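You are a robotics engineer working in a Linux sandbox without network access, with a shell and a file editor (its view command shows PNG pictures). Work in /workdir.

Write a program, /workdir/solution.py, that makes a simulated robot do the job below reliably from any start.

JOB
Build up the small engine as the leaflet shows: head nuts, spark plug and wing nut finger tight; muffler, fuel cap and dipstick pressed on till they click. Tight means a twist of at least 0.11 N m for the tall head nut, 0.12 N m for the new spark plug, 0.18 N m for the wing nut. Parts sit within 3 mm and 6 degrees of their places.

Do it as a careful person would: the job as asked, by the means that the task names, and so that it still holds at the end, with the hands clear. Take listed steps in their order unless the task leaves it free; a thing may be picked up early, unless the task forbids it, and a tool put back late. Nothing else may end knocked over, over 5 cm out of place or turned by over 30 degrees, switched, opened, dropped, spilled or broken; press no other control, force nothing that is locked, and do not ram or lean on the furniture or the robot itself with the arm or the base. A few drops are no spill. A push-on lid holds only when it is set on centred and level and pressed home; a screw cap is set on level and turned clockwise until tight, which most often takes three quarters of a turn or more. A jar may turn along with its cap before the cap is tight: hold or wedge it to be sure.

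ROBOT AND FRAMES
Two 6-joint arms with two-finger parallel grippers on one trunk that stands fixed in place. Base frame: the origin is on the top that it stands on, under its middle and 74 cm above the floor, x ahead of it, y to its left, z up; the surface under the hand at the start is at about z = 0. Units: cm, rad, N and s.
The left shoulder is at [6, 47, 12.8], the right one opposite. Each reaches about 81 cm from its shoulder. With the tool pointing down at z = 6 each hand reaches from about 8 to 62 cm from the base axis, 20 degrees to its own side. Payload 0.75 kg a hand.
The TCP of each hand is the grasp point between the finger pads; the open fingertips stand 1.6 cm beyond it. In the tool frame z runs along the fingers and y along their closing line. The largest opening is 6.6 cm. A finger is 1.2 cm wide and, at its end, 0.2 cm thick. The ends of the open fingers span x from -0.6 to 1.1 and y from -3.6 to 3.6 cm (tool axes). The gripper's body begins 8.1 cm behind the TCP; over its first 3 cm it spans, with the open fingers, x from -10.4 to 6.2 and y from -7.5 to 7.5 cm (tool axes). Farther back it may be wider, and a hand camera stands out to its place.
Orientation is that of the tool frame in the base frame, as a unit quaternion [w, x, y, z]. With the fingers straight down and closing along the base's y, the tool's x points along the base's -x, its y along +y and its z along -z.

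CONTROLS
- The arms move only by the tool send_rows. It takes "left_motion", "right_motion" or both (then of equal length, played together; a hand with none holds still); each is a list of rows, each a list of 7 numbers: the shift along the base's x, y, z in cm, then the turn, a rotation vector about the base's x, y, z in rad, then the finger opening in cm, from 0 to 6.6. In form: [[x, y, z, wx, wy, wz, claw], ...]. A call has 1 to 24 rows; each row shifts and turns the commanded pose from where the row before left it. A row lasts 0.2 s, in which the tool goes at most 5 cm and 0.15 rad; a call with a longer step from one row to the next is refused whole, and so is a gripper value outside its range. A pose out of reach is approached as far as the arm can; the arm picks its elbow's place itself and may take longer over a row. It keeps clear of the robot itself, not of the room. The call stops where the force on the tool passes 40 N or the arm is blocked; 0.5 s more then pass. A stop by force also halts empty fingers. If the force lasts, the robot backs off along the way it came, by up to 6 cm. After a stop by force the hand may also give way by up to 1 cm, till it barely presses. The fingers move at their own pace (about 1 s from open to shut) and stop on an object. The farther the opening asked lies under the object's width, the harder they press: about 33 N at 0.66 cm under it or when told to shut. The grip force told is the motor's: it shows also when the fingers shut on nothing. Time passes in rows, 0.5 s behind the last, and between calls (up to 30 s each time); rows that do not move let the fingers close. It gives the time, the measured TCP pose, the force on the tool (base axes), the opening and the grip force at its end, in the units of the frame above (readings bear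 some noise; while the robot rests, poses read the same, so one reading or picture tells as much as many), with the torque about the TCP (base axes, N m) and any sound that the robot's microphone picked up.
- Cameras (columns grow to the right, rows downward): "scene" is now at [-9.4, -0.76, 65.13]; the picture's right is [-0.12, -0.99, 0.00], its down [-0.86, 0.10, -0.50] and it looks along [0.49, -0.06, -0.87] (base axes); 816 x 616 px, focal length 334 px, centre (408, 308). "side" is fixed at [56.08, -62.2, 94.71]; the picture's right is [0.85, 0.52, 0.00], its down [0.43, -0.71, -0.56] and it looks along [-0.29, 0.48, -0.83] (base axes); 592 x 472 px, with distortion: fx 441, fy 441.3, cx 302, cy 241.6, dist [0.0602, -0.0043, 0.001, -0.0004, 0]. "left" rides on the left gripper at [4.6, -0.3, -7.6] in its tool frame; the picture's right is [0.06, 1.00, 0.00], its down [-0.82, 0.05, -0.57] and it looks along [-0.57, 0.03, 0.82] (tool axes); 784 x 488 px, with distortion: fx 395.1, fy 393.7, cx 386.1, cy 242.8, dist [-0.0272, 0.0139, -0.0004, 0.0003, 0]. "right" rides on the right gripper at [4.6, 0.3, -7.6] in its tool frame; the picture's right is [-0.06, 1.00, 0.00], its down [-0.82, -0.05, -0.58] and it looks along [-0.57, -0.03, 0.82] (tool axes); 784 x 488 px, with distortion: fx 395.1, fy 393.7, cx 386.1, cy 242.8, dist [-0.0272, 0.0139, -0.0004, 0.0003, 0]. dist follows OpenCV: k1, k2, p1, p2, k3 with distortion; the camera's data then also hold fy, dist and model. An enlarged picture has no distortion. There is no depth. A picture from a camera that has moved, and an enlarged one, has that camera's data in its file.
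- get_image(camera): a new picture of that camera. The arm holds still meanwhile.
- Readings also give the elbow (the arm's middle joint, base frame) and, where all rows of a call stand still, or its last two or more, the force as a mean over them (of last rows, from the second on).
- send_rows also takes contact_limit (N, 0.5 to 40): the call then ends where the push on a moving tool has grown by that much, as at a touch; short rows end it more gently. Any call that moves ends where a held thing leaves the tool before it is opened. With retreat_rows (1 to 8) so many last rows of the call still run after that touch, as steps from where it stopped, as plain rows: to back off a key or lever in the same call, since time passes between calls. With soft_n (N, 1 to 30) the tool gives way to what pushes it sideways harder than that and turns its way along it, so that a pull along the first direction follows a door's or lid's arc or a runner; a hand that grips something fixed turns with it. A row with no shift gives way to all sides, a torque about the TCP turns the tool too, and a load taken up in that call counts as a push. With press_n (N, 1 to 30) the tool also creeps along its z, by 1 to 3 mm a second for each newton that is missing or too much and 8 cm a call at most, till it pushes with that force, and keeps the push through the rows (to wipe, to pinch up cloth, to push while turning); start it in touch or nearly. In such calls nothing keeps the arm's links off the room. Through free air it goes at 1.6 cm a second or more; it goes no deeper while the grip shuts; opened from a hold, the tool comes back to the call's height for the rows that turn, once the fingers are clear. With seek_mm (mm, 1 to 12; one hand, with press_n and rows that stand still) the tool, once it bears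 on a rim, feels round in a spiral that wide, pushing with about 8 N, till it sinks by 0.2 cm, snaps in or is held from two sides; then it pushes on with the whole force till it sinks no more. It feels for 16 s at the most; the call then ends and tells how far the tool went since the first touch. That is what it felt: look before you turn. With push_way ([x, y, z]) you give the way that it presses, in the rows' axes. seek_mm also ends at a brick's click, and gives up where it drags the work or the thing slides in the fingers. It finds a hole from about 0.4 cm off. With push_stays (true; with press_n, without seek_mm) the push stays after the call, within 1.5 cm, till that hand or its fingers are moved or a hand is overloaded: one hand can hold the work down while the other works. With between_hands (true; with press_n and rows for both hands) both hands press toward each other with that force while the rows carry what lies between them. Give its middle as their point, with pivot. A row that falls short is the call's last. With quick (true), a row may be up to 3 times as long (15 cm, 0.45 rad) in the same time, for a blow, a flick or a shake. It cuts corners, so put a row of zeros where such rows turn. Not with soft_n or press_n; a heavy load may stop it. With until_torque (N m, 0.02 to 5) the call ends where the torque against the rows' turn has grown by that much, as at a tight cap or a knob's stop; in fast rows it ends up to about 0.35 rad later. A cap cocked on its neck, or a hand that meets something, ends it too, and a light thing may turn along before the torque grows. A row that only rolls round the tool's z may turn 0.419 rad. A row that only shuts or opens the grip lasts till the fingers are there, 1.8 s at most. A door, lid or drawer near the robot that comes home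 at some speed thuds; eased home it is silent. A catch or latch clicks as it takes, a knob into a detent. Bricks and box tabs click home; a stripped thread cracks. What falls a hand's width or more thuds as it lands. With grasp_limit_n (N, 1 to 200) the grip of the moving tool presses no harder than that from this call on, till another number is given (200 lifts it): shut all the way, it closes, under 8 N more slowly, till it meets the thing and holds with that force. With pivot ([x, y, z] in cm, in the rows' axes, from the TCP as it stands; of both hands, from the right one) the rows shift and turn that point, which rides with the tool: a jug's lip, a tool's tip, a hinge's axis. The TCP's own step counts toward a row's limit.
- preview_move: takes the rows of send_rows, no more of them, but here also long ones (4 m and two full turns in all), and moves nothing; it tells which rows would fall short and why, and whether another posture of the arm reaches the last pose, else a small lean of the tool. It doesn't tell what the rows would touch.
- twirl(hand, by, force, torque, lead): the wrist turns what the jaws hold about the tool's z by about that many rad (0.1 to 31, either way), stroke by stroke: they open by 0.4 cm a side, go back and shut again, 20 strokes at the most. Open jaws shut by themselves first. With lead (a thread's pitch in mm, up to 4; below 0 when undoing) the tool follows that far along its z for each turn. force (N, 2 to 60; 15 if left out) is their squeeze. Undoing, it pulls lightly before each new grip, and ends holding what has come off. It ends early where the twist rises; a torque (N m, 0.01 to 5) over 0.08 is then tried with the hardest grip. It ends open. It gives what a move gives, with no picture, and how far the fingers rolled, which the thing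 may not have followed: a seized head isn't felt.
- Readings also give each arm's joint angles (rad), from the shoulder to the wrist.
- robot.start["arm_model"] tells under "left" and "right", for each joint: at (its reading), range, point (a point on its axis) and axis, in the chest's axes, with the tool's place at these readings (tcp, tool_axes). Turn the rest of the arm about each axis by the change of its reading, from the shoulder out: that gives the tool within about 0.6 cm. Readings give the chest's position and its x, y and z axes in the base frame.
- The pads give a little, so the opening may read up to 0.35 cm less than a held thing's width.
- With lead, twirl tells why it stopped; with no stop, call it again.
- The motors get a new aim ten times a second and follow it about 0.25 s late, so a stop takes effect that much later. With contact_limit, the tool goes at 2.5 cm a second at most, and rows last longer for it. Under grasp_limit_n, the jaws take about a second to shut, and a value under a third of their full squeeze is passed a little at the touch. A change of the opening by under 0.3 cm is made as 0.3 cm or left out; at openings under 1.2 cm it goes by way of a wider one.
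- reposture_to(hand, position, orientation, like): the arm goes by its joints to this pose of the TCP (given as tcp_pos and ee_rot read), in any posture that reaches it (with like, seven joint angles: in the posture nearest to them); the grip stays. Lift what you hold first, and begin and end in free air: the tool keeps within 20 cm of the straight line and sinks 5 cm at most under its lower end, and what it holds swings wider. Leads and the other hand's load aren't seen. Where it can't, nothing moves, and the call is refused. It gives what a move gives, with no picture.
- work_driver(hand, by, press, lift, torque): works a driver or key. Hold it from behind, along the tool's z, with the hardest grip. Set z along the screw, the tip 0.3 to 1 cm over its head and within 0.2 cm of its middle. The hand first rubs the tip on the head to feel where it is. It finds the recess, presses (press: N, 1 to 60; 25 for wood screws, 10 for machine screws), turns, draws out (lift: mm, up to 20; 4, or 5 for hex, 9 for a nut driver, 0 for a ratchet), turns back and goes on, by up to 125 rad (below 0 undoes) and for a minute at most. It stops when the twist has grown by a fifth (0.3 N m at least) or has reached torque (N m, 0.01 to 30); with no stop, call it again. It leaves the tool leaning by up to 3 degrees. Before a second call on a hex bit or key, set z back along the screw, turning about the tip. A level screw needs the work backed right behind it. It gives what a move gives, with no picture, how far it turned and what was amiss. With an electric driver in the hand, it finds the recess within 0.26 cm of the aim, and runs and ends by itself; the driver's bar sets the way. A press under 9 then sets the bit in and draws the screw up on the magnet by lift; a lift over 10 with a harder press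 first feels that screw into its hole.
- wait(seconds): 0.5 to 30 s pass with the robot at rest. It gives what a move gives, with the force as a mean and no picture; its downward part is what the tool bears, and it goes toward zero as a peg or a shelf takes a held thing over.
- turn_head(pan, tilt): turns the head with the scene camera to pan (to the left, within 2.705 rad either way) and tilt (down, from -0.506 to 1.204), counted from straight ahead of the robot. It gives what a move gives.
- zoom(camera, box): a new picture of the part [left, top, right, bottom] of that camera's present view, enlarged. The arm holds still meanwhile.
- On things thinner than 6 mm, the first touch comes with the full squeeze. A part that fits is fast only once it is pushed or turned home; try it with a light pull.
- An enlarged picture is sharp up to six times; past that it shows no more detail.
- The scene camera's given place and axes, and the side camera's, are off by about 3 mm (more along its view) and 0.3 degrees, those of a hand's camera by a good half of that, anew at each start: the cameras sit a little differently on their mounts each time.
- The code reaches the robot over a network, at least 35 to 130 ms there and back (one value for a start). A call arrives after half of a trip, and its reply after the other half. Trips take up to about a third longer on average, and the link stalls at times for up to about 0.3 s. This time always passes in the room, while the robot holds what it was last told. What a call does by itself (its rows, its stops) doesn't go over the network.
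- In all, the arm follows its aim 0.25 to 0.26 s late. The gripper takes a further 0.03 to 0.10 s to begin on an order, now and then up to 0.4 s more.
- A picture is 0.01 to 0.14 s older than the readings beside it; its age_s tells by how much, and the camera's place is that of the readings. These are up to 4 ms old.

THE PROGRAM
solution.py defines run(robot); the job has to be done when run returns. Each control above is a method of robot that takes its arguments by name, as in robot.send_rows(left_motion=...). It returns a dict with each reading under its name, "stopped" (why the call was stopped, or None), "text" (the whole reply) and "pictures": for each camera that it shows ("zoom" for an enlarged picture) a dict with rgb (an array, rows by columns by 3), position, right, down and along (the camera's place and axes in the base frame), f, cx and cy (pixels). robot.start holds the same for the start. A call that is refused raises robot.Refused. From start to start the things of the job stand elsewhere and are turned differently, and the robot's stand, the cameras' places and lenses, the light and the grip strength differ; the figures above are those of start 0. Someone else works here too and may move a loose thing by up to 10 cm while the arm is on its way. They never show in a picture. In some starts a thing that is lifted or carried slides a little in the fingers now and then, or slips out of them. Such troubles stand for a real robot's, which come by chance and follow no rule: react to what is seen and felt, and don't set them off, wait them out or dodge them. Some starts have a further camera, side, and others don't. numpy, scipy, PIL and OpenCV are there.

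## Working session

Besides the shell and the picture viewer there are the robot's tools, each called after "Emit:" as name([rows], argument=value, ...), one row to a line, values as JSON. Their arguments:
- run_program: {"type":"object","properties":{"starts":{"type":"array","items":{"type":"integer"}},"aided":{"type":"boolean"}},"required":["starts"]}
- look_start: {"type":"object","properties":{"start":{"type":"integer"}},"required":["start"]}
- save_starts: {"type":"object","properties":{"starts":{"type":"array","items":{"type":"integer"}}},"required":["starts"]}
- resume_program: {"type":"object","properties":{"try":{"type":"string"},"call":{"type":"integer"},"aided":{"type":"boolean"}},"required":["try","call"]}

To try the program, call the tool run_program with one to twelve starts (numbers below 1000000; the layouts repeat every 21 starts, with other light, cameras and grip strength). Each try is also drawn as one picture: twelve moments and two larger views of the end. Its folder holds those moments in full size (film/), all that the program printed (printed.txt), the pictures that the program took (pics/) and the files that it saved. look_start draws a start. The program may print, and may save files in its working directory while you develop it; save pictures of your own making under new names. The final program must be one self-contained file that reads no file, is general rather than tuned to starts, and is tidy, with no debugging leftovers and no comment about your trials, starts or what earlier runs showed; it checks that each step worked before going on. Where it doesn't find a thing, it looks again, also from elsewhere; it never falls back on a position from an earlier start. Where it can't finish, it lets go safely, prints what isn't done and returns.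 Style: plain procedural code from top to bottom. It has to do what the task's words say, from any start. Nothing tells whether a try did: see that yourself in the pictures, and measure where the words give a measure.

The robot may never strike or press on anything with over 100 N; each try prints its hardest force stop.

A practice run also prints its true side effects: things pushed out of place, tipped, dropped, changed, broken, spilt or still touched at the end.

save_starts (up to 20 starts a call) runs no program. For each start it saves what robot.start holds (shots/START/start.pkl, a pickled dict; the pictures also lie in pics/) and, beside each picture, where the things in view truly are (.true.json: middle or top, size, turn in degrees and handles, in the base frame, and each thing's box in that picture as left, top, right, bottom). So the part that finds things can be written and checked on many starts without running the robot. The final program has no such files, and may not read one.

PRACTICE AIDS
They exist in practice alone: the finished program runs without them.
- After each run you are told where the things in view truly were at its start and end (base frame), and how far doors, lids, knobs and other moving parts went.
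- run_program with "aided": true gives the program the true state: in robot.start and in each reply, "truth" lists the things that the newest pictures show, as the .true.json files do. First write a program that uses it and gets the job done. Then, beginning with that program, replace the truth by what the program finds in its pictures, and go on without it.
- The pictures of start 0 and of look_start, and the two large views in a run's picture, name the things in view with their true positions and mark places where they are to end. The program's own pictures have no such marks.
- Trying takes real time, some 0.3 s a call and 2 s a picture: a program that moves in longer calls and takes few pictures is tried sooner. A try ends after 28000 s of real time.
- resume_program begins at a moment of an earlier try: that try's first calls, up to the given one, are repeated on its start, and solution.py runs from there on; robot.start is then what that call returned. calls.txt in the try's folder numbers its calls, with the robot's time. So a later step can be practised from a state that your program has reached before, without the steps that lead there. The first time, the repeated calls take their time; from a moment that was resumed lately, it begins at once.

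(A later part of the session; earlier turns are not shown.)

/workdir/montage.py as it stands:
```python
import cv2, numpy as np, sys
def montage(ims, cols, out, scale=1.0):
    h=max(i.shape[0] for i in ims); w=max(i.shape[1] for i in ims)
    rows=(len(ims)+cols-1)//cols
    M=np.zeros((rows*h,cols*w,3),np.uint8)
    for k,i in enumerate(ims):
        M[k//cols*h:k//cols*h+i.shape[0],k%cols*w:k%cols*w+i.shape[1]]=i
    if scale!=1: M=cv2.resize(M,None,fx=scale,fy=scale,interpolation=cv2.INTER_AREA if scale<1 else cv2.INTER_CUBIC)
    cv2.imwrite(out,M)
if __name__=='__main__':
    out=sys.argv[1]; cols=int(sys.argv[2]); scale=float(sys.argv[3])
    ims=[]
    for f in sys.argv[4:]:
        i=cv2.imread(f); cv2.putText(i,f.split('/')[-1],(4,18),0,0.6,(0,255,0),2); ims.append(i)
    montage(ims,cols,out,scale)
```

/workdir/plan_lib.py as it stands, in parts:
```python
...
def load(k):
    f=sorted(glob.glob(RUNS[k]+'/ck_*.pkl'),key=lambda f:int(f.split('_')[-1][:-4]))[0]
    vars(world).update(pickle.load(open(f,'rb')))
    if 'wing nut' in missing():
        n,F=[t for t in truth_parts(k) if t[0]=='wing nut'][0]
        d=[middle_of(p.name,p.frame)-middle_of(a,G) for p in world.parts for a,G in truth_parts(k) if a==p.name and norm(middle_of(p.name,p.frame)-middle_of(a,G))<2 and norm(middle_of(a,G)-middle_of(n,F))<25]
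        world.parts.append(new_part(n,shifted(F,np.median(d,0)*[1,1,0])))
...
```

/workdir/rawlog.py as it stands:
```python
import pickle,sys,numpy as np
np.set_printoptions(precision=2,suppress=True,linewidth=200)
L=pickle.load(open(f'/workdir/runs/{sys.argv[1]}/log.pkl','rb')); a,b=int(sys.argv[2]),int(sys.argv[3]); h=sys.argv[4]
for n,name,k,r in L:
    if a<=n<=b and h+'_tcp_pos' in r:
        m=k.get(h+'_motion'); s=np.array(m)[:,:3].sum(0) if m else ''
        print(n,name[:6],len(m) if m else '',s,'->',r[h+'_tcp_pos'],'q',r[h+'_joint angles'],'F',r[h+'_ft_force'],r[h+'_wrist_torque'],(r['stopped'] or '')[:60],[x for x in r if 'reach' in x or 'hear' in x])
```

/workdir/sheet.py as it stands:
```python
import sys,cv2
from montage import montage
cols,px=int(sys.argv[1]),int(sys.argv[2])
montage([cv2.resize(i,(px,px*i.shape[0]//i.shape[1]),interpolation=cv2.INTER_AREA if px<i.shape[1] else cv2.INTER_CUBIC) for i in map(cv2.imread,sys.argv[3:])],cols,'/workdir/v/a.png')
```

Emit:
run_program(starts=[10,11,12,13,14,15,16])

```text
start 10: the program ran to its end; ended at 1667 s after 1274 calls; force stops 0; side effects: none; picture: runs/037_start10/film.png
truly, at the start (base frame, cm): intake valve middle [19.4, -37.7, 0.7], turned -166.0 degrees; exhaust valve middle [45.0, -52.9, 0.7], turned -43.0 degrees; dowel sleeve middle [45.2, 19.1, 0.7], turned -98.0 degrees; dowel sleeve middle [17.2, 8.1, 0.7], turned 148.0 degrees; copper head gasket middle [53.2, 17.8, 1.3], turned -94.0 degrees; cylinder head middle [11.3, 28.4, 1.5], turned -78.0 degrees; air cleaner pan middle [21.3, -24.8, 0.7], turned 11.0 degrees; pleated element middle [15.1, -1.9, 1.8], turned 98.0 degrees; air cleaner lid middle [24.7, -54.4, 0.6], turned -37.0 degrees;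 tank strainer middle [10.9, 10.0, 1.6], turned 144.0 degrees; tall head nut middle [9.4, -16.5, 0.9], turned -29.0 degrees; tall head nut middle [10.9, -22.7, 0.9], turned 33.0 degrees; tall head nut middle [29.2, -29.4, 0.9], turned 159.0 degrees; tall head nut middle [30.8, -24.6, 0.9], turned 27.0 degrees; new spark plug middle [43.5, -36.4, 6.4], turned -77.0 degrees; wing nut middle [28.8, -43.7, 0.8], turned -83.0 degrees
truly, at the end (base frame, cm): intake valve middle [30.4, -10.1, 12.5], turned -145.0 degrees; exhaust valve middle [33.6, -10.1, 12.5], turned 127.0 degrees; dowel sleeve middle [35.6, -11.5, 16.0], turned -174.0 degrees; dowel sleeve middle [29.0, -3.5, 16.0], turned 89.0 degrees; copper head gasket middle [31.9, -7.5, 16.1], turned -90.0 degrees; cylinder head middle [32.0, -7.5, 17.7], turned -90.0 degrees; air cleaner pan middle [29.1, -17.9, 15.7], turned -49.0 degrees; pleated element middle [29.0, -18.0, 17.1], turned 23.0 degrees; air cleaner lid middle [29.0, -17.9, 18.6], turned 38.0 degrees; tank strainer middle [33.1, 3.6, 14.3], turned 176.0 degrees; tall head nut middle [29.0, -3.5, 19.6], turned -27.0 degrees; tall head nut middle [35.6, -11.5, 19.6], turned -42.0 degrees; tall head nut middle [35.0, -3.5, 19.6], turned -98.0 degrees; tall head nut middle [28.4, -11.5, 19.6], turned -126.0 degrees; new spark plug middle [32.0, -8.7, 21.6], turned 22.0 degrees; wing nut middle [29.0, -18.0, 20.2], turned -111.0 degrees
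trouble: the pan is not where it was

start 11: the program ran to its end; ended at 2036 s after 2032 calls; force stops 0; side effects: none; picture: runs/037_start11/film.png
truly, at the start (base frame, cm): intake valve middle [38.9, -31.4, 0.7], turned 2.0 degrees; exhaust valve middle [34.4, -24.1, 0.7], turned -89.0 degrees; dowel sleeve middle [43.2, 13.5, 0.7], turned -15.0 degrees; dowel sleeve middle [56.3, 39.4, 0.7], turned -121.0 degrees; copper head gasket middle [42.2, 32.8, 1.3], turned -114.0 degrees; cylinder head middle [27.4, 27.7, 1.5], turned -163.0 degrees; air cleaner pan middle [20.1, -34.7, 0.7], turned -83.0 degrees; pleated element middle [15.9, 5.2, 1.8], turned -32.0 degrees; air cleaner lid middle [34.8, -46.1, 0.6], turned 153.0 degrees; tank strainer middle [40.0, 50.3, 1.6], turned 62.0 degrees; tall head nut middle [39.6, -11.2, 0.9], turned 139.0 degrees; tall head nut middle [11.5, -5.5, 0.9], turned 160.0 degrees; tall head nut middle [26.2, -20.7, 0.9], turned 83.0 degrees; tall head nut middle [18.7, -7.2, 0.9], turned 162.0 degrees; new spark plug middle [45.4, -28.6, 6.4], turned -99.0 degrees; wing nut middle [33.9, -10.1, 0.7], turned 104.0 degrees
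truly, at the end (base frame, cm): intake valve middle [30.4, -0.1, 12.5], turned -65.0 degrees; exhaust valve middle [33.6, -0.1, 12.5], turned 124.0 degrees; dowel sleeve middle [35.6, -1.5, 16.0], turned 44.0 degrees; dowel sleeve middle [29.0, 6.5, 16.0], turned -173.0 degrees; copper head gasket middle [31.9, 2.4, 16.1], turned -90.0 degrees; cylinder head middle [32.0, 2.4, 17.6], turned -90.0 degrees; air cleaner pan middle [20.1, -34.7, 0.7], turned -83.0 degrees; pleated element middle [15.9, 5.2, 1.8], turned -32.0 degrees; air cleaner lid middle [34.8, -46.1, 0.6], turned 153.0 degrees; tank strainer middle [40.0, 50.3, 1.6], turned 62.0 degrees; tall head nut middle [35.0, 6.5, 19.6], turned 176.0 degrees; tall head nut middle [11.5, -5.5, 0.9], turned 160.0 degrees; tall head nut middle [35.6, -1.5, 19.6], turned -67.0 degrees; tall head nut middle [29.0, 6.5, 19.6], turned 168.0 degrees; new spark plug middle [45.5, -28.7, 6.4], turned -99.0 degrees; wing nut middle [33.9, -10.1, 0.7], turned 104.0 degrees
trouble: the head nut is not where it was
trouble: the head nut is not where it was
trouble: the head nut is not where it was
trouble: the arm was held up
trouble: the arm was held up
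trouble: the head nut is not on its place
trouble: the head nut is not on its place
trouble: the head nut is not on its place
trouble: the head nut is not on its place
trouble: the head nut is not on its place
trouble: the head nut is not on its place
trouble: the head nut is not on its place
trouble: the head nut is not on its place
gave up at head nut

start 12: the program ran to its end; ended at 1658 s after 1283 calls; force stops 0; side effects: none; picture: runs/037_start12/film.png
truly, at the start (base frame, cm): intake valve middle [21.0, -22.6, 0.7], turned 64.0 degrees; exhaust valve middle [42.2, 8.1, 0.7], turned -21.0 degrees; dowel sleeve middle [40.8, 1.3, 0.7], turned -46.0 degrees; dowel sleeve middle [4.3, 33.9, 0.7], turned -112.0 degrees; copper head gasket middle [49.9, 20.0, 1.3], turned -101.0 degrees; cylinder head middle [22.0, 27.8, 1.5], turned 64.0 degrees; air cleaner pan middle [5.9, -13.7, 0.7], turned 75.0 degrees; pleated element middle [25.1, -32.1, 1.8], turned -109.0 degrees; air cleaner lid middle [8.4, -28.2, 0.6], turned 54.0 degrees; tank strainer middle [46.5, 44.7, 1.6], turned 127.0 degrees; tall head nut middle [39.9, -7.3, 0.9], turned -114.0 degrees; tall head nut middle [32.6, -29.2, 0.9], turned -65.0 degrees; tall head nut middle [35.7, -47.7, 0.9], turned -126.0 degrees; tall head nut middle [19.5, -39.4, 0.9], turned 97.0 degrees; new spark plug middle [41.2, -28.0, 6.4], turned -92.0 degrees; wing nut middle [16.1, -5.4, 0.8], turned -26.0 degrees
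truly, at the end (base frame, cm): intake valve middle [25.4, -0.1, 12.5], turned -90.0 degrees; exhaust valve middle [28.6, -0.1, 12.5], turned 149.0 degrees; dowel sleeve middle [24.0, 6.5, 16.0], turned -16.0 degrees; dowel sleeve middle [30.6, -1.5, 16.0], turned 159.0 degrees; copper head gasket middle [27.0, 2.5, 16.1], turned -90.0 degrees; cylinder head middle [27.0, 2.5, 17.7], turned -90.0 degrees; air cleaner pan middle [23.9, -8.0, 15.7], turned 75.0 degrees; pleated element middle [24.0, -7.9, 17.1], turned -81.0 degrees; air cleaner lid middle [24.0, -8.1, 18.6], turned 24.0 degrees; tank strainer middle [28.2, 13.7, 14.3], turned 68.0 degrees; tall head nut middle [30.6, -1.5, 19.6], turned -44.0 degrees; tall head nut middle [23.4, -1.5, 19.6], turned -163.0 degrees; tall head nut middle [24.0, 6.5, 19.6], turned -131.0 degrees; tall head nut middle [30.0, 6.5, 19.6], turned -42.0 degrees; new spark plug middle [27.0, 1.3, 21.6], turned -113.0 degrees; wing nut middle [24.0, -8.0, 20.2], turned -99.0 degrees

start 13: the program ran to its end; ended at 1776 s after 1353 calls; force stops 0; side effects: none; picture: runs/037_start13/film.png
truly, at the start (base frame, cm): intake valve middle [29.5, -38.0, 0.7], turned -165.0 degrees; exhaust valve middle [40.8, -20.6, 0.6], turned -166.0 degrees; dowel sleeve middle [40.4, 30.3, 0.7], turned -18.0 degrees; dowel sleeve middle [21.5, 23.2, 0.7], turned -163.0 degrees; copper head gasket middle [52.9, 28.7, 1.3], turned -102.0 degrees; cylinder head middle [31.9, 26.2, 1.5], turned -172.0 degrees; air cleaner pan middle [48.0, 10.3, 0.7], turned 113.0 degrees; pleated element middle [9.9, -7.1, 1.8], turned 104.0 degrees; air cleaner lid middle [38.6, -44.5, 0.6], turned -42.0 degrees; tank strainer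 middle [10.0, 26.2, 1.6], turned 76.0 degrees; tall head nut middle [32.9, -14.4, 0.9], turned -150.0 degrees; tall head nut middle [18.7, -5.1, 0.9], turned -127.0 degrees; tall head nut middle [22.1, -43.1, 0.9], turned 116.0 degrees; tall head nut middle [24.2, -27.7, 0.9], turned -27.0 degrees; new spark plug middle [45.8, -21.4, 6.4], turned -93.0 degrees; wing nut middle [30.6, -22.2, 0.8], turned 131.0 degrees
truly, at the end (base frame, cm): intake valve middle [30.4, -0.1, 12.5], turned -78.0 degrees; dowel sleeve middle [29.0, 6.5, 16.0], turned -104.0 degrees; dowel sleeve middle [35.6, -1.5, 16.0], turned 112.0 degrees; copper head gasket middle [32.0, 2.5, 16.1], turned -90.0 degrees; cylinder head middle [32.0, 2.4, 17.7], turned -90.0 degrees; air cleaner pan middle [29.0, -8.1, 15.7], turned 144.0 degrees; pleated element middle [28.9, -8.1, 17.1], turned 73.0 degrees; air cleaner lid middle [29.0, -7.9, 18.6], turned 3.0 degrees; tank strainer middle [33.3, 13.7, 14.3], turned 126.0 degrees; tall head nut middle [35.0, 6.5, 19.6], turned -136.0 degrees; tall head nut middle [35.6, -1.5, 19.6], turned -96.0 degrees; tall head nut middle [28.4, -1.5, 19.6], turned -122.0 degrees; tall head nut middle [29.0, 6.5, 19.6], turned -70.0 degrees; new spark plug middle [32.0, 1.2, 21.6], turned 93.0 degrees; wing nut middle [29.0, -8.0, 20.2], turned -129.0 degrees; muffler middle [38.6, -6.3, 16.6], turned 98.0 degrees
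trouble: the arm was held up

start 14: the program ran to its end; ended at 1936 s after 1346 calls; force stops 0; side effects: none; picture: runs/037_start14/film.png
truly, at the start (base frame, cm): intake valve middle [20.5, -31.7, 0.7], turned 91.0 degrees; exhaust valve middle [13.8, -4.4, 0.7], turned -55.0 degrees; dowel sleeve middle [55.3, 27.1, 0.7], turned 144.0 degrees; dowel sleeve middle [39.4, 25.1, 0.7], turned -20.0 degrees; copper head gasket middle [52.2, 16.3, 1.3], turned -94.0 degrees; cylinder head middle [25.9, 25.7, 1.5], turned 94.0 degrees; air cleaner pan middle [6.8, -21.1, 0.7], turned -134.0 degrees; pleated element middle [27.0, -44.6, 1.8], turned 128.0 degrees; air cleaner lid middle [36.9, -46.8, 0.6], turned 57.0 degrees; tank strainer middle [45.3, 27.7, 1.6], turned 5.0 degrees; tall head nut middle [13.3, 14.1, 0.9], turned 112.0 degrees; tall head nut middle [20.5, 7.1, 0.9], turned -96.0 degrees; tall head nut middle [49.2, -4.2, 0.9], turned 41.0 degrees; tall head nut middle [33.9, -31.0, 0.9], turned -55.0 degrees; new spark plug middle [44.0, -25.6, 6.4], turned -75.0 degrees; wing nut middle [22.2, -7.3, 0.7], turned -18.0 degrees
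truly, at the end (base frame, cm): intake valve middle [30.4, -0.1, 12.5], turned -153.0 degrees; exhaust valve middle [33.6, -0.1, 12.5], turned 113.0 degrees; dowel sleeve middle [29.0, 6.5, 16.0], turned 107.0 degrees; dowel sleeve middle [35.6, -1.5, 16.0], turned -12.0 degrees; copper head gasket middle [32.1, 2.5, 16.1], turned -90.0 degrees; cylinder head middle [32.0, 2.5, 17.7], turned -90.0 degrees; air cleaner pan middle [29.0, -8.1, 15.7], turned -149.0 degrees; pleated element middle [29.0, -7.9, 17.1], turned -176.0 degrees; air cleaner lid middle [29.1, -8.0, 18.6], turned 146.0 degrees; tank strainer middle [33.3, 13.8, 14.3], turned -6.0 degrees; tall head nut middle [35.6, -1.5, 19.6], turned 30.0 degrees; tall head nut middle [28.4, -1.5, 19.6], turned -92.0 degrees; tall head nut middle [35.0, 6.5, 19.6], turned 45.0 degrees; tall head nut middle [29.0, 6.5, 19.6], turned -68.0 degrees; new spark plug middle [32.0, 1.3, 21.6], turned 121.0 degrees; wing nut middle [29.0, -8.0, 20.2], turned 157.0 degrees
trouble: it found no way there; nothing moved
trouble: the gasket is not in the hand
trouble: the head nut is not where it was

start 15: the program ran to its end; ended at 1897 s after 1336 calls; force stops 0; side effects: none; picture: runs/037_start15/film.png
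truly, at the start (base frame, cm): intake valve middle [29.5, -28.2, 0.7], turned -82.0 degrees; exhaust valve middle [34.3, -20.9, 0.7], turned -7.0 degrees; dowel sleeve middle [42.1, 20.8, 0.7], turned -22.0 degrees; dowel sleeve middle [19.4, 9.4, 0.7], turned 46.0 degrees; copper head gasket middle [51.2, 21.5, 1.3], turned -118.0 degrees; cylinder head middle [20.6, 28.3, 1.5], turned 12.0 degrees; air cleaner pan middle [46.6, 6.5, 0.7], turned -78.0 degrees; pleated element middle [15.8, -12.3, 1.8], turned 150.0 degrees; air cleaner lid middle [37.8, -50.6, 0.6], turned 93.0 degrees; tank strainer middle [13.9, 7.2, 1.6], turned 152.0 degrees; tall head nut middle [49.2, 0.1, 0.9], turned -25.0 degrees; tall head nut middle [17.3, -5.1, 0.9], turned -58.0 degrees; tall head nut middle [35.6, -41.1, 0.9], turned 53.0 degrees; tall head nut middle [10.7, -23.5, 0.9], turned 85.0 degrees; new spark plug middle [44.7, -31.9, 6.4], turned -90.0 degrees; wing nut middle [26.5, -22.3, 0.8], turned -34.0 degrees
truly, at the end (base frame, cm): intake valve middle [30.4, -5.1, 12.5], turned -122.0 degrees; dowel sleeve middle [29.0, 1.5, 16.0], turned -57.0 degrees; dowel sleeve middle [35.6, -6.5, 16.0], turned 171.0 degrees; copper head gasket middle [32.0, -2.4, 16.1], turned -90.0 degrees; cylinder head middle [32.0, -2.5, 17.6], turned -89.0 degrees; air cleaner pan middle [29.0, -13.0, 15.7], turned -19.0 degrees; pleated element middle [29.0, -13.0, 17.1], turned 138.0 degrees; air cleaner lid middle [29.0, -13.0, 18.6], turned 167.0 degrees; tank strainer middle [33.2, 8.7, 14.3], turned 161.0 degrees; tall head nut middle [28.4, -6.5, 19.6], turned 151.0 degrees; tall head nut middle [35.0, 1.5, 19.6], turned 173.0 degrees; tall head nut middle [35.6, -6.5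, 19.6], turned -52.0 degrees; tall head nut middle [29.0, 1.5, 19.6], turned 145.0 degrees; new spark plug middle [32.0, -3.7, 21.6], turned -111.0 degrees; wing nut middle [29.0, -13.0, 20.2], turned -113.0 degrees; muffler middle [38.6, -11.3, 16.6], turned -23.0 degrees
trouble: the fingers do not get down to the head
trouble: the fingers do not get down to the head
trouble: the fingers do not get down to the head

start 16: the program ran to its end; ended at 2038 s after 1425 calls; force stops 0; side effects: none; picture: runs/037_start16/film.png
truly, at the start (base frame, cm): intake valve middle [46.1, 10.3, 0.7], turned 93.0 degrees; exhaust valve middle [52.9, 4.1, 0.7], turned 133.0 degrees; dowel sleeve middle [28.9, 37.5, 0.7], turned 28.0 degrees; copper head gasket middle [45.4, 28.1, 1.3], turned -118.0 degrees; cylinder head middle [30.7, 26.2, 1.5], turned -115.0 degrees; air cleaner pan middle [5.0, -17.5, 0.7], turned -29.0 degrees; pleated element middle [12.3, 8.7, 1.8], turned -67.0 degrees; air cleaner lid middle [17.6, -37.0, 0.6], turned 10.0 degrees; tank strainer middle [8.1, 26.8, 1.6], turned -83.0 degrees; tall head nut middle [22.7, -28.8, 0.9], turned -87.0 degrees; tall head nut middle [21.5, -17.2, 0.9], turned -157.0 degrees; tall head nut middle [9.1, -7.2, 0.9], turned 149.0 degrees; tall head nut middle [8.0, 1.3, 0.9], turned 159.0 degrees; new spark plug middle [45.7, -27.1, 6.4], turned -84.0 degrees; wing nut middle [34.5, -27.1, 0.8], turned 140.0 degrees; muffler middle [49.5, 42.4, 2.1], turned 70.0 degrees
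truly, at the end (base frame, cm): intake valve middle [30.4, -0.1, 12.5], turned -22.0 degrees; exhaust valve middle [33.6, -0.1, 12.5], turned 22.0 degrees; dowel sleeve middle [29.0, 6.5, 16.0], turned -15.0 degrees; copper head gasket middle [32.0, 2.5, 16.1], turned -90.0 degrees; cylinder head middle [31.9, 2.5, 17.7], turned -90.0 degrees; air cleaner pan middle [28.9, -8.0, 15.7], turned -44.0 degrees; pleated element middle [29.0, -8.1, 17.1], turned -87.0 degrees; air cleaner lid middle [29.0, -8.0, 18.6], turned 69.0 degrees; tank strainer middle [33.1, 13.7, 14.3], turned -34.0 degrees; tall head nut middle [29.0, 6.5, 19.6], turned -98.0 degrees; tall head nut middle [35.6, -1.5, 19.6], turned -43.0 degrees; tall head nut middle [35.0, 6.5, 19.6], turned 30.0 degrees; tall head nut middle [28.4, -1.5, 19.6], turned 20.0 degrees; new spark plug middle [31.9, 1.3, 21.6], turned 150.0 degrees; wing nut middle [29.0, -8.0, 20.2], turned -116.0 degrees; muffler middle [38.6, -6.3, 16.6], turned -101.0 degrees
trouble: the head nut does not get tight
trouble: the head nut is not on its place
```

```bash
cd /workdir; ./odd 037
```

```text
== start10 done 19 snaps 6
[808|1111s] TROUBLE the pan is not where it was ['bring:241', 'take:152', 'doubt:20', 'lose:14']
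== start11 done 9 snaps 0
[421|529s] TROUBLE the head nut is not where it was ['bring:241', 'take:152', 'doubt:20', 'lose:14']
[439|554s] TROUBLE the head nut is not where it was ['bring:241', 'take:152', 'doubt:20', 'lose:14']
[685|902s] TROUBLE the head nut is not where it was ['bring:241', 'take:152', 'doubt:20', 'lose:14']
[702|929s]    !  in row 5 (right hand): the held thing left the tool
[703|932s] TROUBLE the arm was held up ['bring:239', 'put_down:222', 'travel:251']
[842|1040s]    !  in row 3 (right hand): the held thing left the tool
[843|1043s] TROUBLE the arm was held up ['bring:239', 'put_down:222', 'travel:251']
[1167|1364s] TROUBLE the head nut is not on its place ['part_for:43', 'height_on_seat:24', 'lose:14']
[1287|1461s] TROUBLE the head nut is not on its place ['part_for:43', 'height_on_seat:24', 'lose:14']
[1405|1549s] TROUBLE the head nut is not on its place ['part_for:43', 'height_on_seat:24', 'lose:14']
[1538|1644s] TROUBLE the head nut is not on its place ['part_for:43', 'height_on_seat:24', 'lose:14']
[1664|1745s] TROUBLE the head nut is not on its place ['part_for:43', 'height_on_seat:24', 'lose:14']
[1783|1835s] TROUBLE the head nut is not on its place ['part_for:43', 'height_on_seat:24', 'lose:14']
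[1907|1930s] TROUBLE the head nut is not on its place ['part_for:43', 'height_on_seat:24', 'lose:14']
[2030|2027s] TROUBLE the head nut is not on its place ['part_for:43', 'height_on_seat:24', 'lose:14']
== start12 done 19 snaps 6
== start13 done 19 snaps 6
[642|883s]    !  in row 4 (right hand): the held thing left the tool
[643|887s] TROUBLE the arm was held up ['bring:242', 'lower_into:188', 'travel:251']
== start14 done 19 snaps 6
[99|164s] TROUBLE it found no way there; nothing moved ['bring:241', 'take:166', '<lambda>:48', 'settle:181', 'set_aim:88', 'ask:10', 'call:13', 'call:67', '_answer:53']
[246|345s] TROUBLE the gasket is not in the hand ['bring:241', 'take:177', '<lambda>:48', 'sight_held:84']
[550|789s] TROUBLE the head nut is not where it was ['bring:238', 'take:152', 'doubt:20', 'lose:14']
== start15 done 19 snaps 6
[304|409s] TROUBLE the fingers do not get down to the head ['bring:241', 'take:168']
[322|435s] TROUBLE the fingers do not get down to the head ['bring:241', 'take:168']
[337|458s] TROUBLE the fingers do not get down to the head ['bring:241', 'take:168']
== start16 done 19 snaps 6
[745|1069s]    ! send_rows heard=thud, thud
[749|1082s] TROUBLE the head nut does not get tight ['screw_down:341']
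[760|1100s] TROUBLE the head nut is not on its place ['height_on_seat:24', 'lose:14']
```

```bash
cd /workdir; export SKIP='engine \|^    \|^  File\|preview\|settle\|checkpoint\|roll \|over seat'; W=260 ./lg 037_start11 30 100 | grep "survey\|found\|blob" ; W=200 ./lg 037_start11 410 470; W=200 ./lg 037_start11 675 730;
```

```text
[56|71s] found with scene missing ['dowel sleeve', 'wing nut']
[61|110s] blob left [40. -13.] 261 None
[62|110s] blob left [60. -9.] 180 None
[63|110s] blob left [47. -18.] 47 None
[63|110s] blob left [36. -24.] 37 None
[64|110s] blob left [43. 13.] 69 dowel sleeve
[69|110s] found with left missing ['wing nut']
[76|126s] blob right [41. 28.] 274 None
[77|126s] blob right [56. 49.] 304 None
[78|126s] blob right [40. -12.] 126 None
[79|126s] blob right [66. 61.] 116 None
[80|126s] blob right [34. -11.] 62 wing nut
[80|126s] found with right missing []
[80|126s] survey: head[28 27] gasket[42 32] dipstick[45 -34] spark plug[46 -29] intake valve[39 -32] exhaust valve[35 -24] element[16 5] muffler[55 50] pan[20 -35] fuel cap[10 25] lid[35 -46] strainer[40 50] head nut[11 -6] head nut[19 -7] head nut[19 -7] head
[414|518s] fingers (5.329999999999999,) w=5.33 g=0.0 F=[7.1, -15.3, 4.6] M=[0.15, -0.04, -0.07]
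[418|520s] seated head -0.08 0.72 n 2799 at [-0.01 -0.01 -0.12] tilt 0.1
[418|520s] truth []
[418|520s] STEP head nut
[418|520s] plan head nut at [11.4 -5.7 -0.] 0.37 left lean 0 [0. 0. 1.9] [-1.5 0.7 1.2 0. 1.3 -0.6] [-1. 0.4 1.1 -0. 1.7 0.]
[418|520s] plan head nut at [18.6 -7.3 -0.] 0.84 left lean 15 [0. 0. 1.9] [-1.4 0.7 1.2 0.3 1.2 -1.2] [-1. 0.2 1.4 -0. 1.3 0.]
[418|520s] plan head nut at [20.1 -7.9 1.1] 2.48 left lean 75 [0. 0. 1.9] [-1.5 0.7 1.3 0.4 1. -1.3] [-1.5 0.4 1.5 1.3 1.6 1.1]
[418|520s] plan head nut at [26.1 -22.4 1.1] 3.07 right lean 90 [0. 0. 1.9] [1. 0.2 2. -0.1 1. 2.7] [1.5 0.6 1.5 -1.7 1.3 -1.1]
[418|520s] plan head nut at [11.4 -5.7 -0.] 0.37 left lean 0 [0. 0. 1.9] [-1.5 0.7 1.2 0. 1.3 -0.6] [-1. 0.4 1.1 -0. 1.7 0.]
[421|529s] part head nut False 0.22 n 174 off [-0.07 -0.04 -0.02] [-0.4 0.1 0.]
[421|529s] TROUBLE the head nut is not where it was ['bring:241', 'take:152', 'doubt:20', 'lose:14']
[423|536s] STEP head nut
[423|536s] plan head nut at [18.6 -7.3 -0.] 0.84 left lean 15 [0. 0. 1.9] [-1.4 0.7 1.2 0.3 1.2 -1.2] [-1. 0.2 1.4 -0. 1.3 0.]
[423|536s] plan head nut at [20.1 -7.9 1.1] 2.48 left lean 75 [0. 0. 1.9] [-1.5 0.7 1.3 0.4 1. -1.3] [-1.5 0.4 1.5 1.3 1.6 1.1]
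[423|536s] plan head nut at [26.1 -22.4 1.1] 3.07 right lean 90 [0. 0. 1.9] [1. 0.2 2. -0.1 1. 2.7] [1.5 0.6 1.5 -1.7 1.3 -1.1]
[423|536s] plan head nut at [18.6 -7.3 -0.] 0.84 left lean 15 [0. 0. 1.9] [-1.4 0.7 1.2 0.3 1.2 -1.2] [-1. 0.2 1.4 -0. 1.3 0.]
[426|544s] part head nut 0.41 n 159 off [-0.05 -0.23 -0.05] [-0.4 0.1 -0.]
[430|547s] part head nut 0.41 n 305 off [0.11 -0.29 -0.34] [-0.8 0.1 -0.]
[439|554s] part head nut False 0.39 n 457 off [0.15 -0.3 -0.36] [-0.9 0.3 -0.]
[439|554s] TROUBLE the head nut is not where it was ['bring:241', 'take:152', 'doubt:20', 'lose:14']
[441|561s] STEP head nut
[441|561s] plan head nut at [20.1 -7.9 1.1] 1.93 left lean 75 [0. 0. 1.9] [-1.5 0.7 1.3 0.4 1. -1.3] [-1.5 0.4 1.5 1.3 1.6 1.1]
[441|561s] plan head nut at [26.1 -22.4 1.1] 3.07 right lean 90 [0. 0. 1.9] [1. 0.2 2. -0.1 1. 2.7] [1.5 0.6 1.5 -1.7 1.3 -1.1]
[441|561s] plan head nut at [20.1 -7.9 1.1] 1.93 left lean 75 [0. 0. 1.9] [-1.5 0.7 1.3 0.4 1. -1.3] [-1.5 0.4 1.5 1.3 1.6 1.1]
[444|570s] part head nut 0.83 n 210 off [-0.05 -0.2 0.08] [-0.1 -0.3 -0.1]
[449|573s] part head nut 0.84 n 419 off [-0.06 -0.19 0.1] [-0.1 -0.4 -0.1]
[451|575s] part head nut 0.79 n 627 off [-0.07 -0.2 0.11] [-0.1 -0.4 -0.3]
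[454|578s] fingers (0,) w=1.62 g=32.4 F=[-1.0, 2.9, 1.3] M=[0.12, 0.05, 0.03]
[456|579s] held head nut 0.83 (0.83/0.83) n 123 off [0.01 0.05 -0.03] [0.1 0.1 0.3] w=1.62
[462|592s] held head nut 0.70 (0.70/0.70) n 233 off [-0.01 -0.07 -0.02] [0. 0. 0.1] w=1.62
[469|596s] held head nut 0.72 (0.72/0.72) n 226 off [-0.03 0.03 0.08] [0. 0.2 0.1] w=1.62
[681|889s] blob right [40. -11.] 160 head nut
[681|889s] blob right [34. -11.] 98 wing nut
[681|889s] found with right missing []
[681|889s] survey: dipstick[45 -34] spark plug[46 -29] element[16 5] muffler[55 50] pan[20 -35] fuel cap[10 25] lid[35 -46] strainer[40 50] head nut[12 -6] head nut[39 -12] wing nut[34 -11]
[681|889s] plan head nut at [11.5 -5.7 -0.] 0.44 left lean 8 [0. 0. 1.9] [-1.4 0.7 1.3 -0.1 1.2 1.1] [-0.9 0.4 1. 0. 1.6 -0.2]
[681|889s] plan head nut at [40.5 -12.6 1.1] inf
[681|889s] plan head nut at [11.5 -5.7 -0.] 0.44 left lean 8 [0. 0. 1.9] [-1.4 0.7 1.3 -0.1 1.2 1.1] [-0.9 0.4 1. 0. 1.6 -0.2]
[685|902s] part head nut False 0.18 n 211 off [0.58 -0.74 0.02] [0.2 0.4 0.]
[685|902s] TROUBLE the head nut is not where it was ['bring:241', 'take:152', 'doubt:20', 'lose:14']
[687|910s] STEP head nut
[687|910s] plan head nut at [40.5 -12.6 1.1] inf
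[688|910s] plan head nut at [40.5 -12.6 1.1] 2.93 right lean 120 [0. 0. 1.9] [0.6 0.6 1.4 0.4 1.2 1.1] [0.6 0.5 1.7 0.3 1.3 0.5]
[690|919s] part head nut 0.79 n 186 off [-0.01 0.09 -0.01] [0.1 0.2 0.1]
[693|922s] part head nut 0.79 n 349 off [-0. 0.1 -0.02] [0.2 0.3 0.2]
[696|924s] part head nut 0.79 n 505 off [-0. 0.11 -0.08] [0.4 0.5 0.3]
[699|927s] fingers (0,) w=1.4 g=33.2 F=[3.3, 2.1, 0.2] M=[0.05, 0.06, 0.09]
[701|929s] held head nut 0.78 (0.48/0.86) n 53 off [-0.03 0.04 -0.16] [1.9 0.9 -3.3] w=1.4
[702|929s] ! send_rows stopped=stopped in row 5 (right hand): the held thing left the tool; the commanded pose is now the measured one
[703|932s] TROUBLE the arm was held up ['bring:239', 'put_down:222', 'travel:251']
[704|935s] STEP head nut
[724|935s] found with scene missing ['head nut', 'wing nut']
```

```bash
cd /workdir; rm -f v/a.png; python3 sheet.py 4 320 runs/037_start11/ov/0421* runs/037_start11/ov/0426* runs/037_start11/ov/0685* runs/037_start11/ov/0696* runs/037_start11/ov/0701*; ls runs/037_start11/pics | head -80 | tr '\n' ' '
```

```text
000_left.json 000_left.png 000_right.json 000_right.png 000_scene.json 000_scene.png 000_side.json 000_side.png 007_scene.json 007_scene.png 008_zoom.json 008_zoom.png 009_scene.json 009_scene.png 012_left.json 012_left.png 014_left.json 014_left.png 017_left.json 017_left.png 019_left.json 019_left.png 023_left.json 023_left.png 025_zoom.json 025_zoom.png 029_right.json 029_right.png 032_right.json 032_right.png 035_right.json 035_right.png 037_right.json 037_right.png 041_right.json 041_right.png 043_zoom.json 043_zoom.png 046_scene.json 046_scene.png 047_zoom.json 047_zoom.png 048_zoom.json 048_zoom.png 049_zoom.json 049_zoom.png 051_zoom.json 051_zoom.png 052_zoom.json 052_zoom.png 054_zoom.json 054_zoom.png 055_zoom.json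 055_zoom.png 056_zoom.json 056_zoom.png 058_zoom.json 058_zoom.png 059_zoom.json 059_zoom.png 060_zoom.json 060_zoom.png 061_zoom.json 061_zoom.png 062_zoom.json 062_zoom.png 064_zoom.json 064_zoom.png 065_zoom.json 065_zoom.png 066_zoom.json 066_zoom.png 067_zoom.json 067_zoom.png 068_zoom.json 068_zoom.png 069_zoom.json 069_zoom.png 074_left.json 074_left.png 
```

View /workdir/v/a.png

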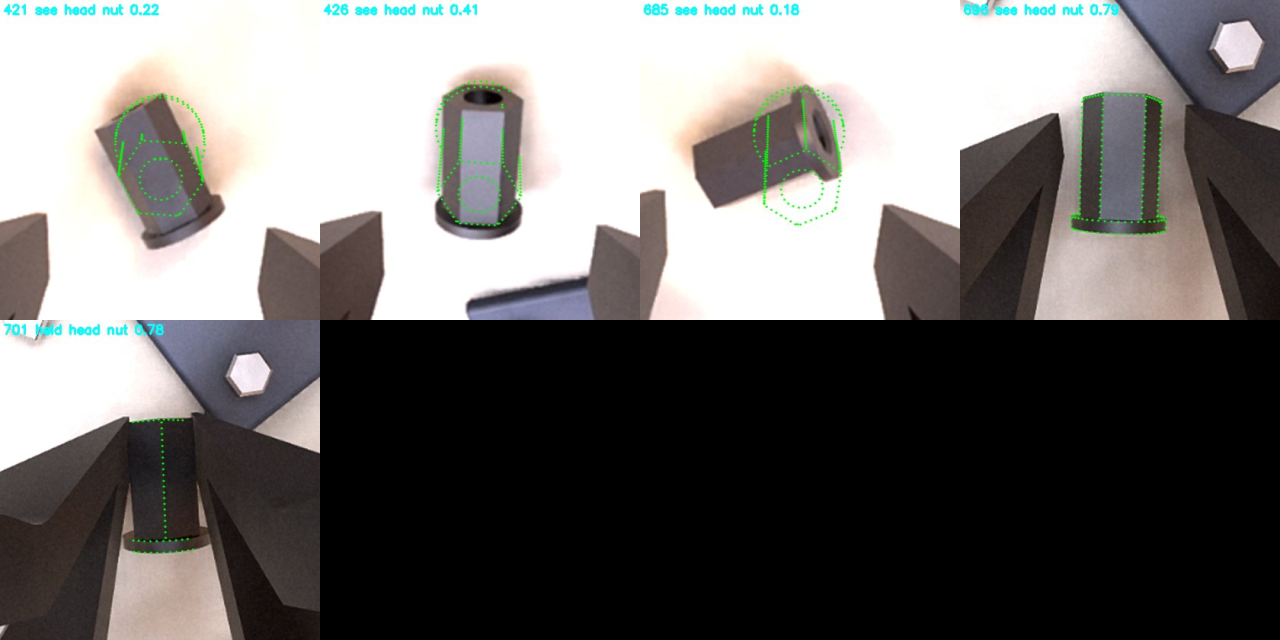

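```bash
cd /workdir; export SKIP='engine \|^    \|^  File\|preview\|checkpoint\|roll \|blob\|found with\|survey'; W=170 ./lg 037_start11 822 845; python3 rawlog.py 037_start11 697 703 right | cut -c1-190; echo;  W=170 ./lg 037_start11 940 1010 | grep -v "settle\|over seat" | head -30
```

```text
[825|1017s] plan head nut at [39.9 -16.2 1.1] inf
[826|1017s] plan head nut at [39.9 -16.2 1.1] 2.43 right lean 113 [0. 0. 1.9] [0.7 0.6 1.5 0.2 1.2 0.9] [0.6 0.4 1.7 0.2 1.2 0.7]
[829|1030s] part head nut 0.80 n 158 off [-0.16 -0.04 0.02] [0.1 0.3 0.3]
[832|1033s] settle 2 calls [-0.09 -0.04 -0.02] 0.2
[833|1033s] part head nut 0.71 n 317 off [-0.17 -0.03 -0.14] [0.1 0.4 0.2]
[836|1036s] settle 2 calls [0.04 -0. -0.03] 0.19
[837|1036s] part head nut 0.73 n 519 off [-0.2 -0.02 -0.06] [0.4 1. 0.3]
[838|1037s] settle 0 calls [0.09 0.01 -0.03] 0.35
[839|1039s] fingers (0,) w=1.62 g=33.1 F=[-2.8, -2.0, 3.9] M=[-0.07, -0.25, -0.05]
[841|1040s] held head nut 0.83 (0.83/0.84) n 119 off [0.03 0.1 -0.04] [0. 0.8 -0.] w=1.62
[842|1040s] ! send_rows stopped=stopped in row 3 (right hand): the held thing left the tool; the commanded pose is now the measured one
[843|1043s] TROUBLE the arm was held up ['bring:239', 'put_down:222', 'travel:251']
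[844|1046s] STEP head nut
697 send_r 2 [-0.89  0.26 -1.85] -> [39.52, -11.03, 2.05] q [0.649, 0.628, 0.0, 1.407, 0.471, 1.194, 1.035] F [2.5, 0.8, 3.6] [-0.16, 0.08, 0.01]  []
698 repost   -> [39.53, -10.93, 2.26] q [0.649, 0.627, 0.0, 1.403, 0.475, 1.196, 1.035] F [2.3, 0.3, -5.8] [0.04, 0.02, 0.04]  []
699 send_r 2 [0. 0. 0.] -> [39.65, -10.84, 2.52] q [0.649, 0.621, 0.0, 1.403, 0.475, 1.194, 1.035] F [3.3, 2.1, 0.2] [0.05, 0.06, 0.09]  []
700 send_r 3 [ 0.23 -0.22  1.39] -> [39.67, -10.88, 3.55] q [0.649, 0.604, 0.0, 1.395, 0.468, 1.215, 1.038] F [0.7, -0.7, -6.5] [0.13, -0.13, 0.01]  []
702 send_r 6 [ -4.34 -10.02   0.9 ] -> [36.54, -18.6, 5.08] q [0.586, 0.443, 0.0, 1.607, 0.358, 1.306, 0.625] F [-0.2, 0.6, -0.7] [-0.14, 0.07, 0.0] stopped in row 5 (right hand): the held t
703 repost   -> [36.54, -18.61, 5.09] q [0.586, 0.443, 0.0, 1.607, 0.36, 1.307, 0.625] F [-1.6, -0.4, 0.4] [-0.04, 0.03, -0.04]  []

[945|1126s] plan head nut at [35.6 -19.9 1.1] 1.99 right lean 52 [0. 0. 1.9] [1.1 0.2 2.3 -1.4 0.7 -0.9] [1. 0.3 1.4 0.5 0.5 -0.7]
[949|1138s] part head nut 0.83 n 210 off [-0.28 0.03 -0.02] [0. 0.2 -0.1]
[953|1141s] part head nut 0.79 n 418 off [-0.24 0.04 -0.08] [0. 0.2 -0.1]
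[959|1145s] part head nut 0.78 n 624 off [-0.24 0.03 -0.08] [0. 0.4 -0.1]
[965|1151s] fingers (0,) w=1.62 g=32.9 F=[2.0, 2.5, 0.2] M=[0.02, 0.02, -0.01]
[967|1152s] held head nut 0.80 (0.80/0.80) n 161 off [0.11 -0.1 -0.03] [0.4 0.1 -0.5] w=1.62
[973|1164s] held head nut 0.70 (0.70/0.71) n 402 off [-0.04 0.14 0.11] [-0.3 -1.3 0.3] w=1.62
[983|1171s] held head nut 0.66 (0.66/0.66) n 408 off [-0.05 -0.01 0.04] [-0.3 0.7 0.3] w=1.62
[989|1179s] fingers (2.68,) w=2.7 g=0.1 F=[0.5, 1.4, 2.0] M=[-0.18, 0.1, 0.02]
[993|1181s] seated head nut 0.71 0.70 n 634 at [0.01 0.01 0.71] tilt 0.8
[998|1189s] seated head nut 0.72 0.63 n 580 at [0.01 0.01 0.72] tilt 0.8
```

```bash
cd /workdir; export SKIP='engine \|^    \|^  File\|preview\|checkpoint\|blob\|found with\|survey'; W=170 ./lg 037_start16 705 765; python3 rawlog.py 037_start16 730 749 right | cut -c1-170
```

```text
[706|1020s] part head nut 0.59 n 210 off [-0.57 -0.12 0.05] [0.1 -0.4 2.8]
[709|1024s] settle 2 calls [0.01 0.08 0.02] 0.46
[710|1024s] part head nut 0.59 n 419 off [-0.56 -0.1 0.01] [0.4 -0.4 2.7]
[711|1025s] settle 0 calls [-0.03 -0.07 0.05] 0.1
[712|1025s] part head nut 0.58 n 628 off [-0.57 -0.1 0.01] [0.5 -0.4 2.6]
[714|1028s] settle 1 calls [-0.04 0. 0.02] 0.46
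[715|1029s] fingers (0,) w=1.61 g=33.1 F=[-0.3, -5.7, 1.4] M=[0.04, 0.02, 0.03]
[717|1030s] held head nut 0.85 (0.63/0.85) n 129 off [-0.1 0.11 0.01] [0.1 0.5 0.2] w=1.61
[723|1042s] held head nut 0.76 (0.76/0.76) n 233 off [-0.09 -0.06 -0.02] [-0.2 -0.1 -0.7] w=1.61
[724|1044s] settle 1 calls [0.06 0.06 0.02] 0.25
[727|1044s] held head nut 0.75 (0.75/0.76) n 243 off [0.02 0. 0.01] [0. 0.1 0.] w=1.61
[728|1046s] settle 1 calls [0.05 0.02 -0.03] 0.47
[729|1048s] over seat [0.05 -0.03 0.72] w=1.61 g=32.7 F=[1.2, 3.2, 6.1] M=[-0.22, 0.18, -0.11]
[729|1048s] over seat [0.05 -0.03 0.72] w=1.61 g=32.7 F=[1.2, 3.2, 6.1] M=[-0.22, 0.18, -0.11]
[730|1050s] fingers (2.71,) w=2.7 g=0.1 F=[0.4, -4.1, -0.9] M=[0.03, 0.02, 0.04]
[734|1052s] seated head nut 0.74 0.71 n 606 at [-0.02 -0.02 0.73] tilt 0.8
[738|1058s] seated head nut 0.72 0.59 n 617 at [-0.06 -0.03 0.69] tilt 0.6
[741|1063s] settle 2 calls [-0.04 -0.01 0.] 0.15
[744|1069s] roll 3.88/3.89 twist 0.09 w=1.4 [-3.63 -4.06 21.] 0.6
[745|1069s] ! send_rows heard=thud, thud
[746|1075s] settle 1 calls [0. -0.03 -0.16] 0.49
[747|1079s] roll 5.22/5.22 twist 0.11 w=0.0 [-3.55 -3.9 20.35] 0.8
[749|1082s] TROUBLE the head nut does not get tight ['screw_down:341']
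[751|1090s] STEP head nut
[756|1097s] seated head nut None 0.22 n 588 at [-0.06 -0.03 -0.14] tilt 1.3
[760|1100s] seated head nut None 0.22 n 613 at [-0.07 -0.03 -0.32] tilt 0.0
[760|1100s] TROUBLE the head nut is not on its place ['height_on_seat:24', 'lose:14']
[762|1109s] STEP head nut
730 send_r 2 [0. 0. 0.] -> [27.61, -1.68, 21.25] q [1.51, 0.6, 0.0, 1.232, -1.255, 1.71, -1.25] F [0.4, -4.1, -0.9] [0.03, 0.02, 0.04]  []
731 send_r 6 [-3.25  0.95  1.47] -> [24.38, -0.89, 22.14] q [1.574, 0.618, 0.0, 1.169, -1.246, 1.784, -1.272] F [0.7, -14.4, -0.7] [0.14, -0.1, 0.11]  []
735 send_r 19 [ 4.42 -1.61  3.67] -> [28.53, -1.93, 24.67] q [1.103, 0.541, 0.0, 0.719, 0.009, 1.82, -1.276] F [5.5, 12.7, 3.2] [-0.17, -0.01, 0.08]  []
739 send_r 4 [-0.2   0.38 -3.2 ] -> [28.34, -2.03, 22.67] q [1.103, 0.614, 0.0, 0.661, 0.016, 1.897, -1.279] F [-6.8, -14.0, -6.1] [0.03, -0.14, -0.04]  []
740 repost   -> [28.36, -1.87, 21.79] q [1.103, 0.599, 0.0, 0.717, 0.019, 1.85, -1.279] F [8.0, 17.7, 7.2] [-0.11, -0.02, 0.05]  []
741 repost   -> [28.35, -1.92, 21.65] q [1.103, 0.595, 0.0, 0.731, 0.019, 1.841, -1.278] F [9.0, 18.3, 6.1] [-0.11, 0.05, 0.13]  []
742 send_r 1 [0. 0. 0.] -> [28.37, -1.99, 21.64] q [1.103, 0.593, 0.0, 0.733, 0.017, 1.845, -1.133] F [7.8, 16.4, 5.7] [-0.04, 0.07, 0.15]  []
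743 send_r 1 [0. 0. 0.] -> [28.44, -2.06, 21.64] q [1.103, 0.59, 0.0, 0.74, 0.012, 1.84, -1.265] F [4.0, 8.1, -0.1] [0.18, 0.02, -0.1]  []
744 send_r 12 [ 0.05  0.23 -0.49] -> [28.4, -1.95, 22.01] q [1.103, 0.593, 0.0, 0.721, 0.019, 1.847, 2.608] F [-1.8, -1.6, -1.0] [0.02, -0.08, 0.09]  []
745 send_r 15 [ 0.    0.   -0.08] -> [28.43, -1.96, 21.83] q [1.103, 0.593, 0.0, 0.728, 0.017, 1.841, -2.606] F [3.1, 4.2, 1.6] [-0.02, -0.01, -0.09]  ['heard']
746 repost   -> [28.39, -1.93, 21.45] q [1.103, 0.593, 0.0, 0.74, 0.019, 1.834, -2.613] F [1.2, 2.9, 3.8] [-0.15, -0.03, 0.09]  []
747 send_r 15 [ 0.22 -0.19  1.04] -> [28.48, -1.78, 21.36] q [1.103, 0.604, 0.0, 0.724, 0.017, 1.841, 2.602] F [8.9, 16.8, 6.3] [-0.07, 0.13, 0.11]  []
748 send_r 2 [0. 0. 0.] -> [28.44, -1.86, 21.18] q [1.103, 0.604, 0.0, 0.731, 0.017, 1.841, 2.609] F [-5.7, -13.8, -5.8] [0.08, -0.07, -0.03]  []
749 send_r 5 [-0.02 -0.09  3.32] -> [28.46, -1.83, 24.19] q [1.101, 0.548, 0.0, 0.723, 0.019, 1.819, 2.616] F [0.6, 1.0, -5.4] [0.09, -0.05, 0.01]  []
```

```bash
cd /workdir; cat > t_first.py <<'E'
import glob,pickle,sys,numpy as np
out=[]
for f in sorted(sum((glob.glob(f'runs/{r}_start*/log.pkl') for r in sys.argv[1:]),[])):
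    L=pickle.load(open(f,'rb'))
    for i,(n,name,k,r) in enumerate(L[:-1]):
        if name=='send_rows' and k.get('grasp_limit_n')==200 and L[i-1][2].get('grasp_limit_n')==200 and L[i+1][1]=='send_rows':
            h=[a for a in k if 'motion' in a][0][:-7]; a=np.array(r[h+'_tcp_pos']); b=np.array(L[i+1][3][h+'_tcp_pos']); c=np.array(L[i+2][3][h+'_tcp_pos'])
            out.append((round(b[2]-a[2],2),round(float(np.hypot(*(b-a)[:2])),2),r[h+'_joint angles'][3],f[5:-8],n,L[i+1][3][h+'_gripper_width']))
out.sort(); print(len(out)); print([o[0] for o in out]); print(*out[-8:],sep='\n'); print(sorted(o[1] for o in out)[-10:])
E
python3 t_first.py 036 037
```

```text
82
[np.float64(-0.22), np.float64(-0.15), np.float64(-0.14), np.float64(-0.14), np.float64(-0.12), np.float64(-0.11), np.float64(-0.11), np.float64(-0.11), np.float64(-0.11), np.float64(-0.1), np.float64(-0.1), np.float64(-0.09), np.float64(-0.09), np.float64(-0.09), np.float64(-0.08), np.float64(-0.08), np.float64(-0.08), np.float64(-0.08), np.float64(-0.08), np.float64(-0.08), np.float64(-0.08), np.float64(-0.07), np.float64(-0.07), np.float64(-0.07), np.float64(-0.07), np.float64(-0.07), np.float64(-0.07), np.float64(-0.07), np.float64(-0.07), np.float64(-0.07), np.float64(-0.07), np.float64(-0.07), np.float64(-0.07), np.float64(-0.06), np.float64(-0.06), np.float64(-0.06), np.float64(-0.06), np.float64(-0.06), np.float64(-0.06), np.float64(-0.06), np.float64(-0.06), np.float64(-0.06), np.float64(-0.06), np.float64(-0.06), np.float64(-0.06), np.float64(-0.06), np.float64(-0.05), np.float64(-0.05), np.float64(-0.05), np.float64(-0.05), np.float64(-0.05), np.float64(-0.05), np.float64(-0.04), np.float64(-0.04), np.float64(-0.04), np.float64(-0.04), np.float64(-0.03), np.float64(-0.02), np.float64(-0.02), np.float64(-0.02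), np.float64(-0.02), np.float64(-0.01), np.float64(-0.01), np.float64(-0.01), np.float64(0.0), np.float64(0.0), np.float64(0.01), np.float64(0.01), np.float64(0.01), np.float64(0.02), np.float64(0.02), np.float64(0.02), np.float64(0.02), np.float64(0.03), np.float64(0.05), np.float64(0.07), np.float64(0.08), np.float64(0.1), np.float64(0.1), np.float64(0.14), np.float64(0.16), np.float64(0.37)]
(np.float64(0.05), 0.04, 1.379, '036_start1', 1055, 1.7)
(np.float64(0.07), 0.31, 1.168, '037_start16', 1126, 1.74)
(np.float64(0.08), 0.37, 1.037, '036_start6', 597, 1.43)
(np.float64(0.1), 0.06, 1.309, '036_start6', 966, 1.63)
(np.float64(0.1), 0.26, 0.517, '037_start15', 674, 1.41)
(np.float64(0.14), 0.08, 1.169, '036_start7', 1042, 1.7)
(np.float64(0.16), 0.16, 1.192, '036_start3', 995, 1.68)
(np.float64(0.37), 0.12, 0.74, '037_start16', 743, 1.4)
[0.27, 0.27, 0.3, 0.3, 0.31, 0.31, 0.33, 0.34, 0.37, 0.38]
```

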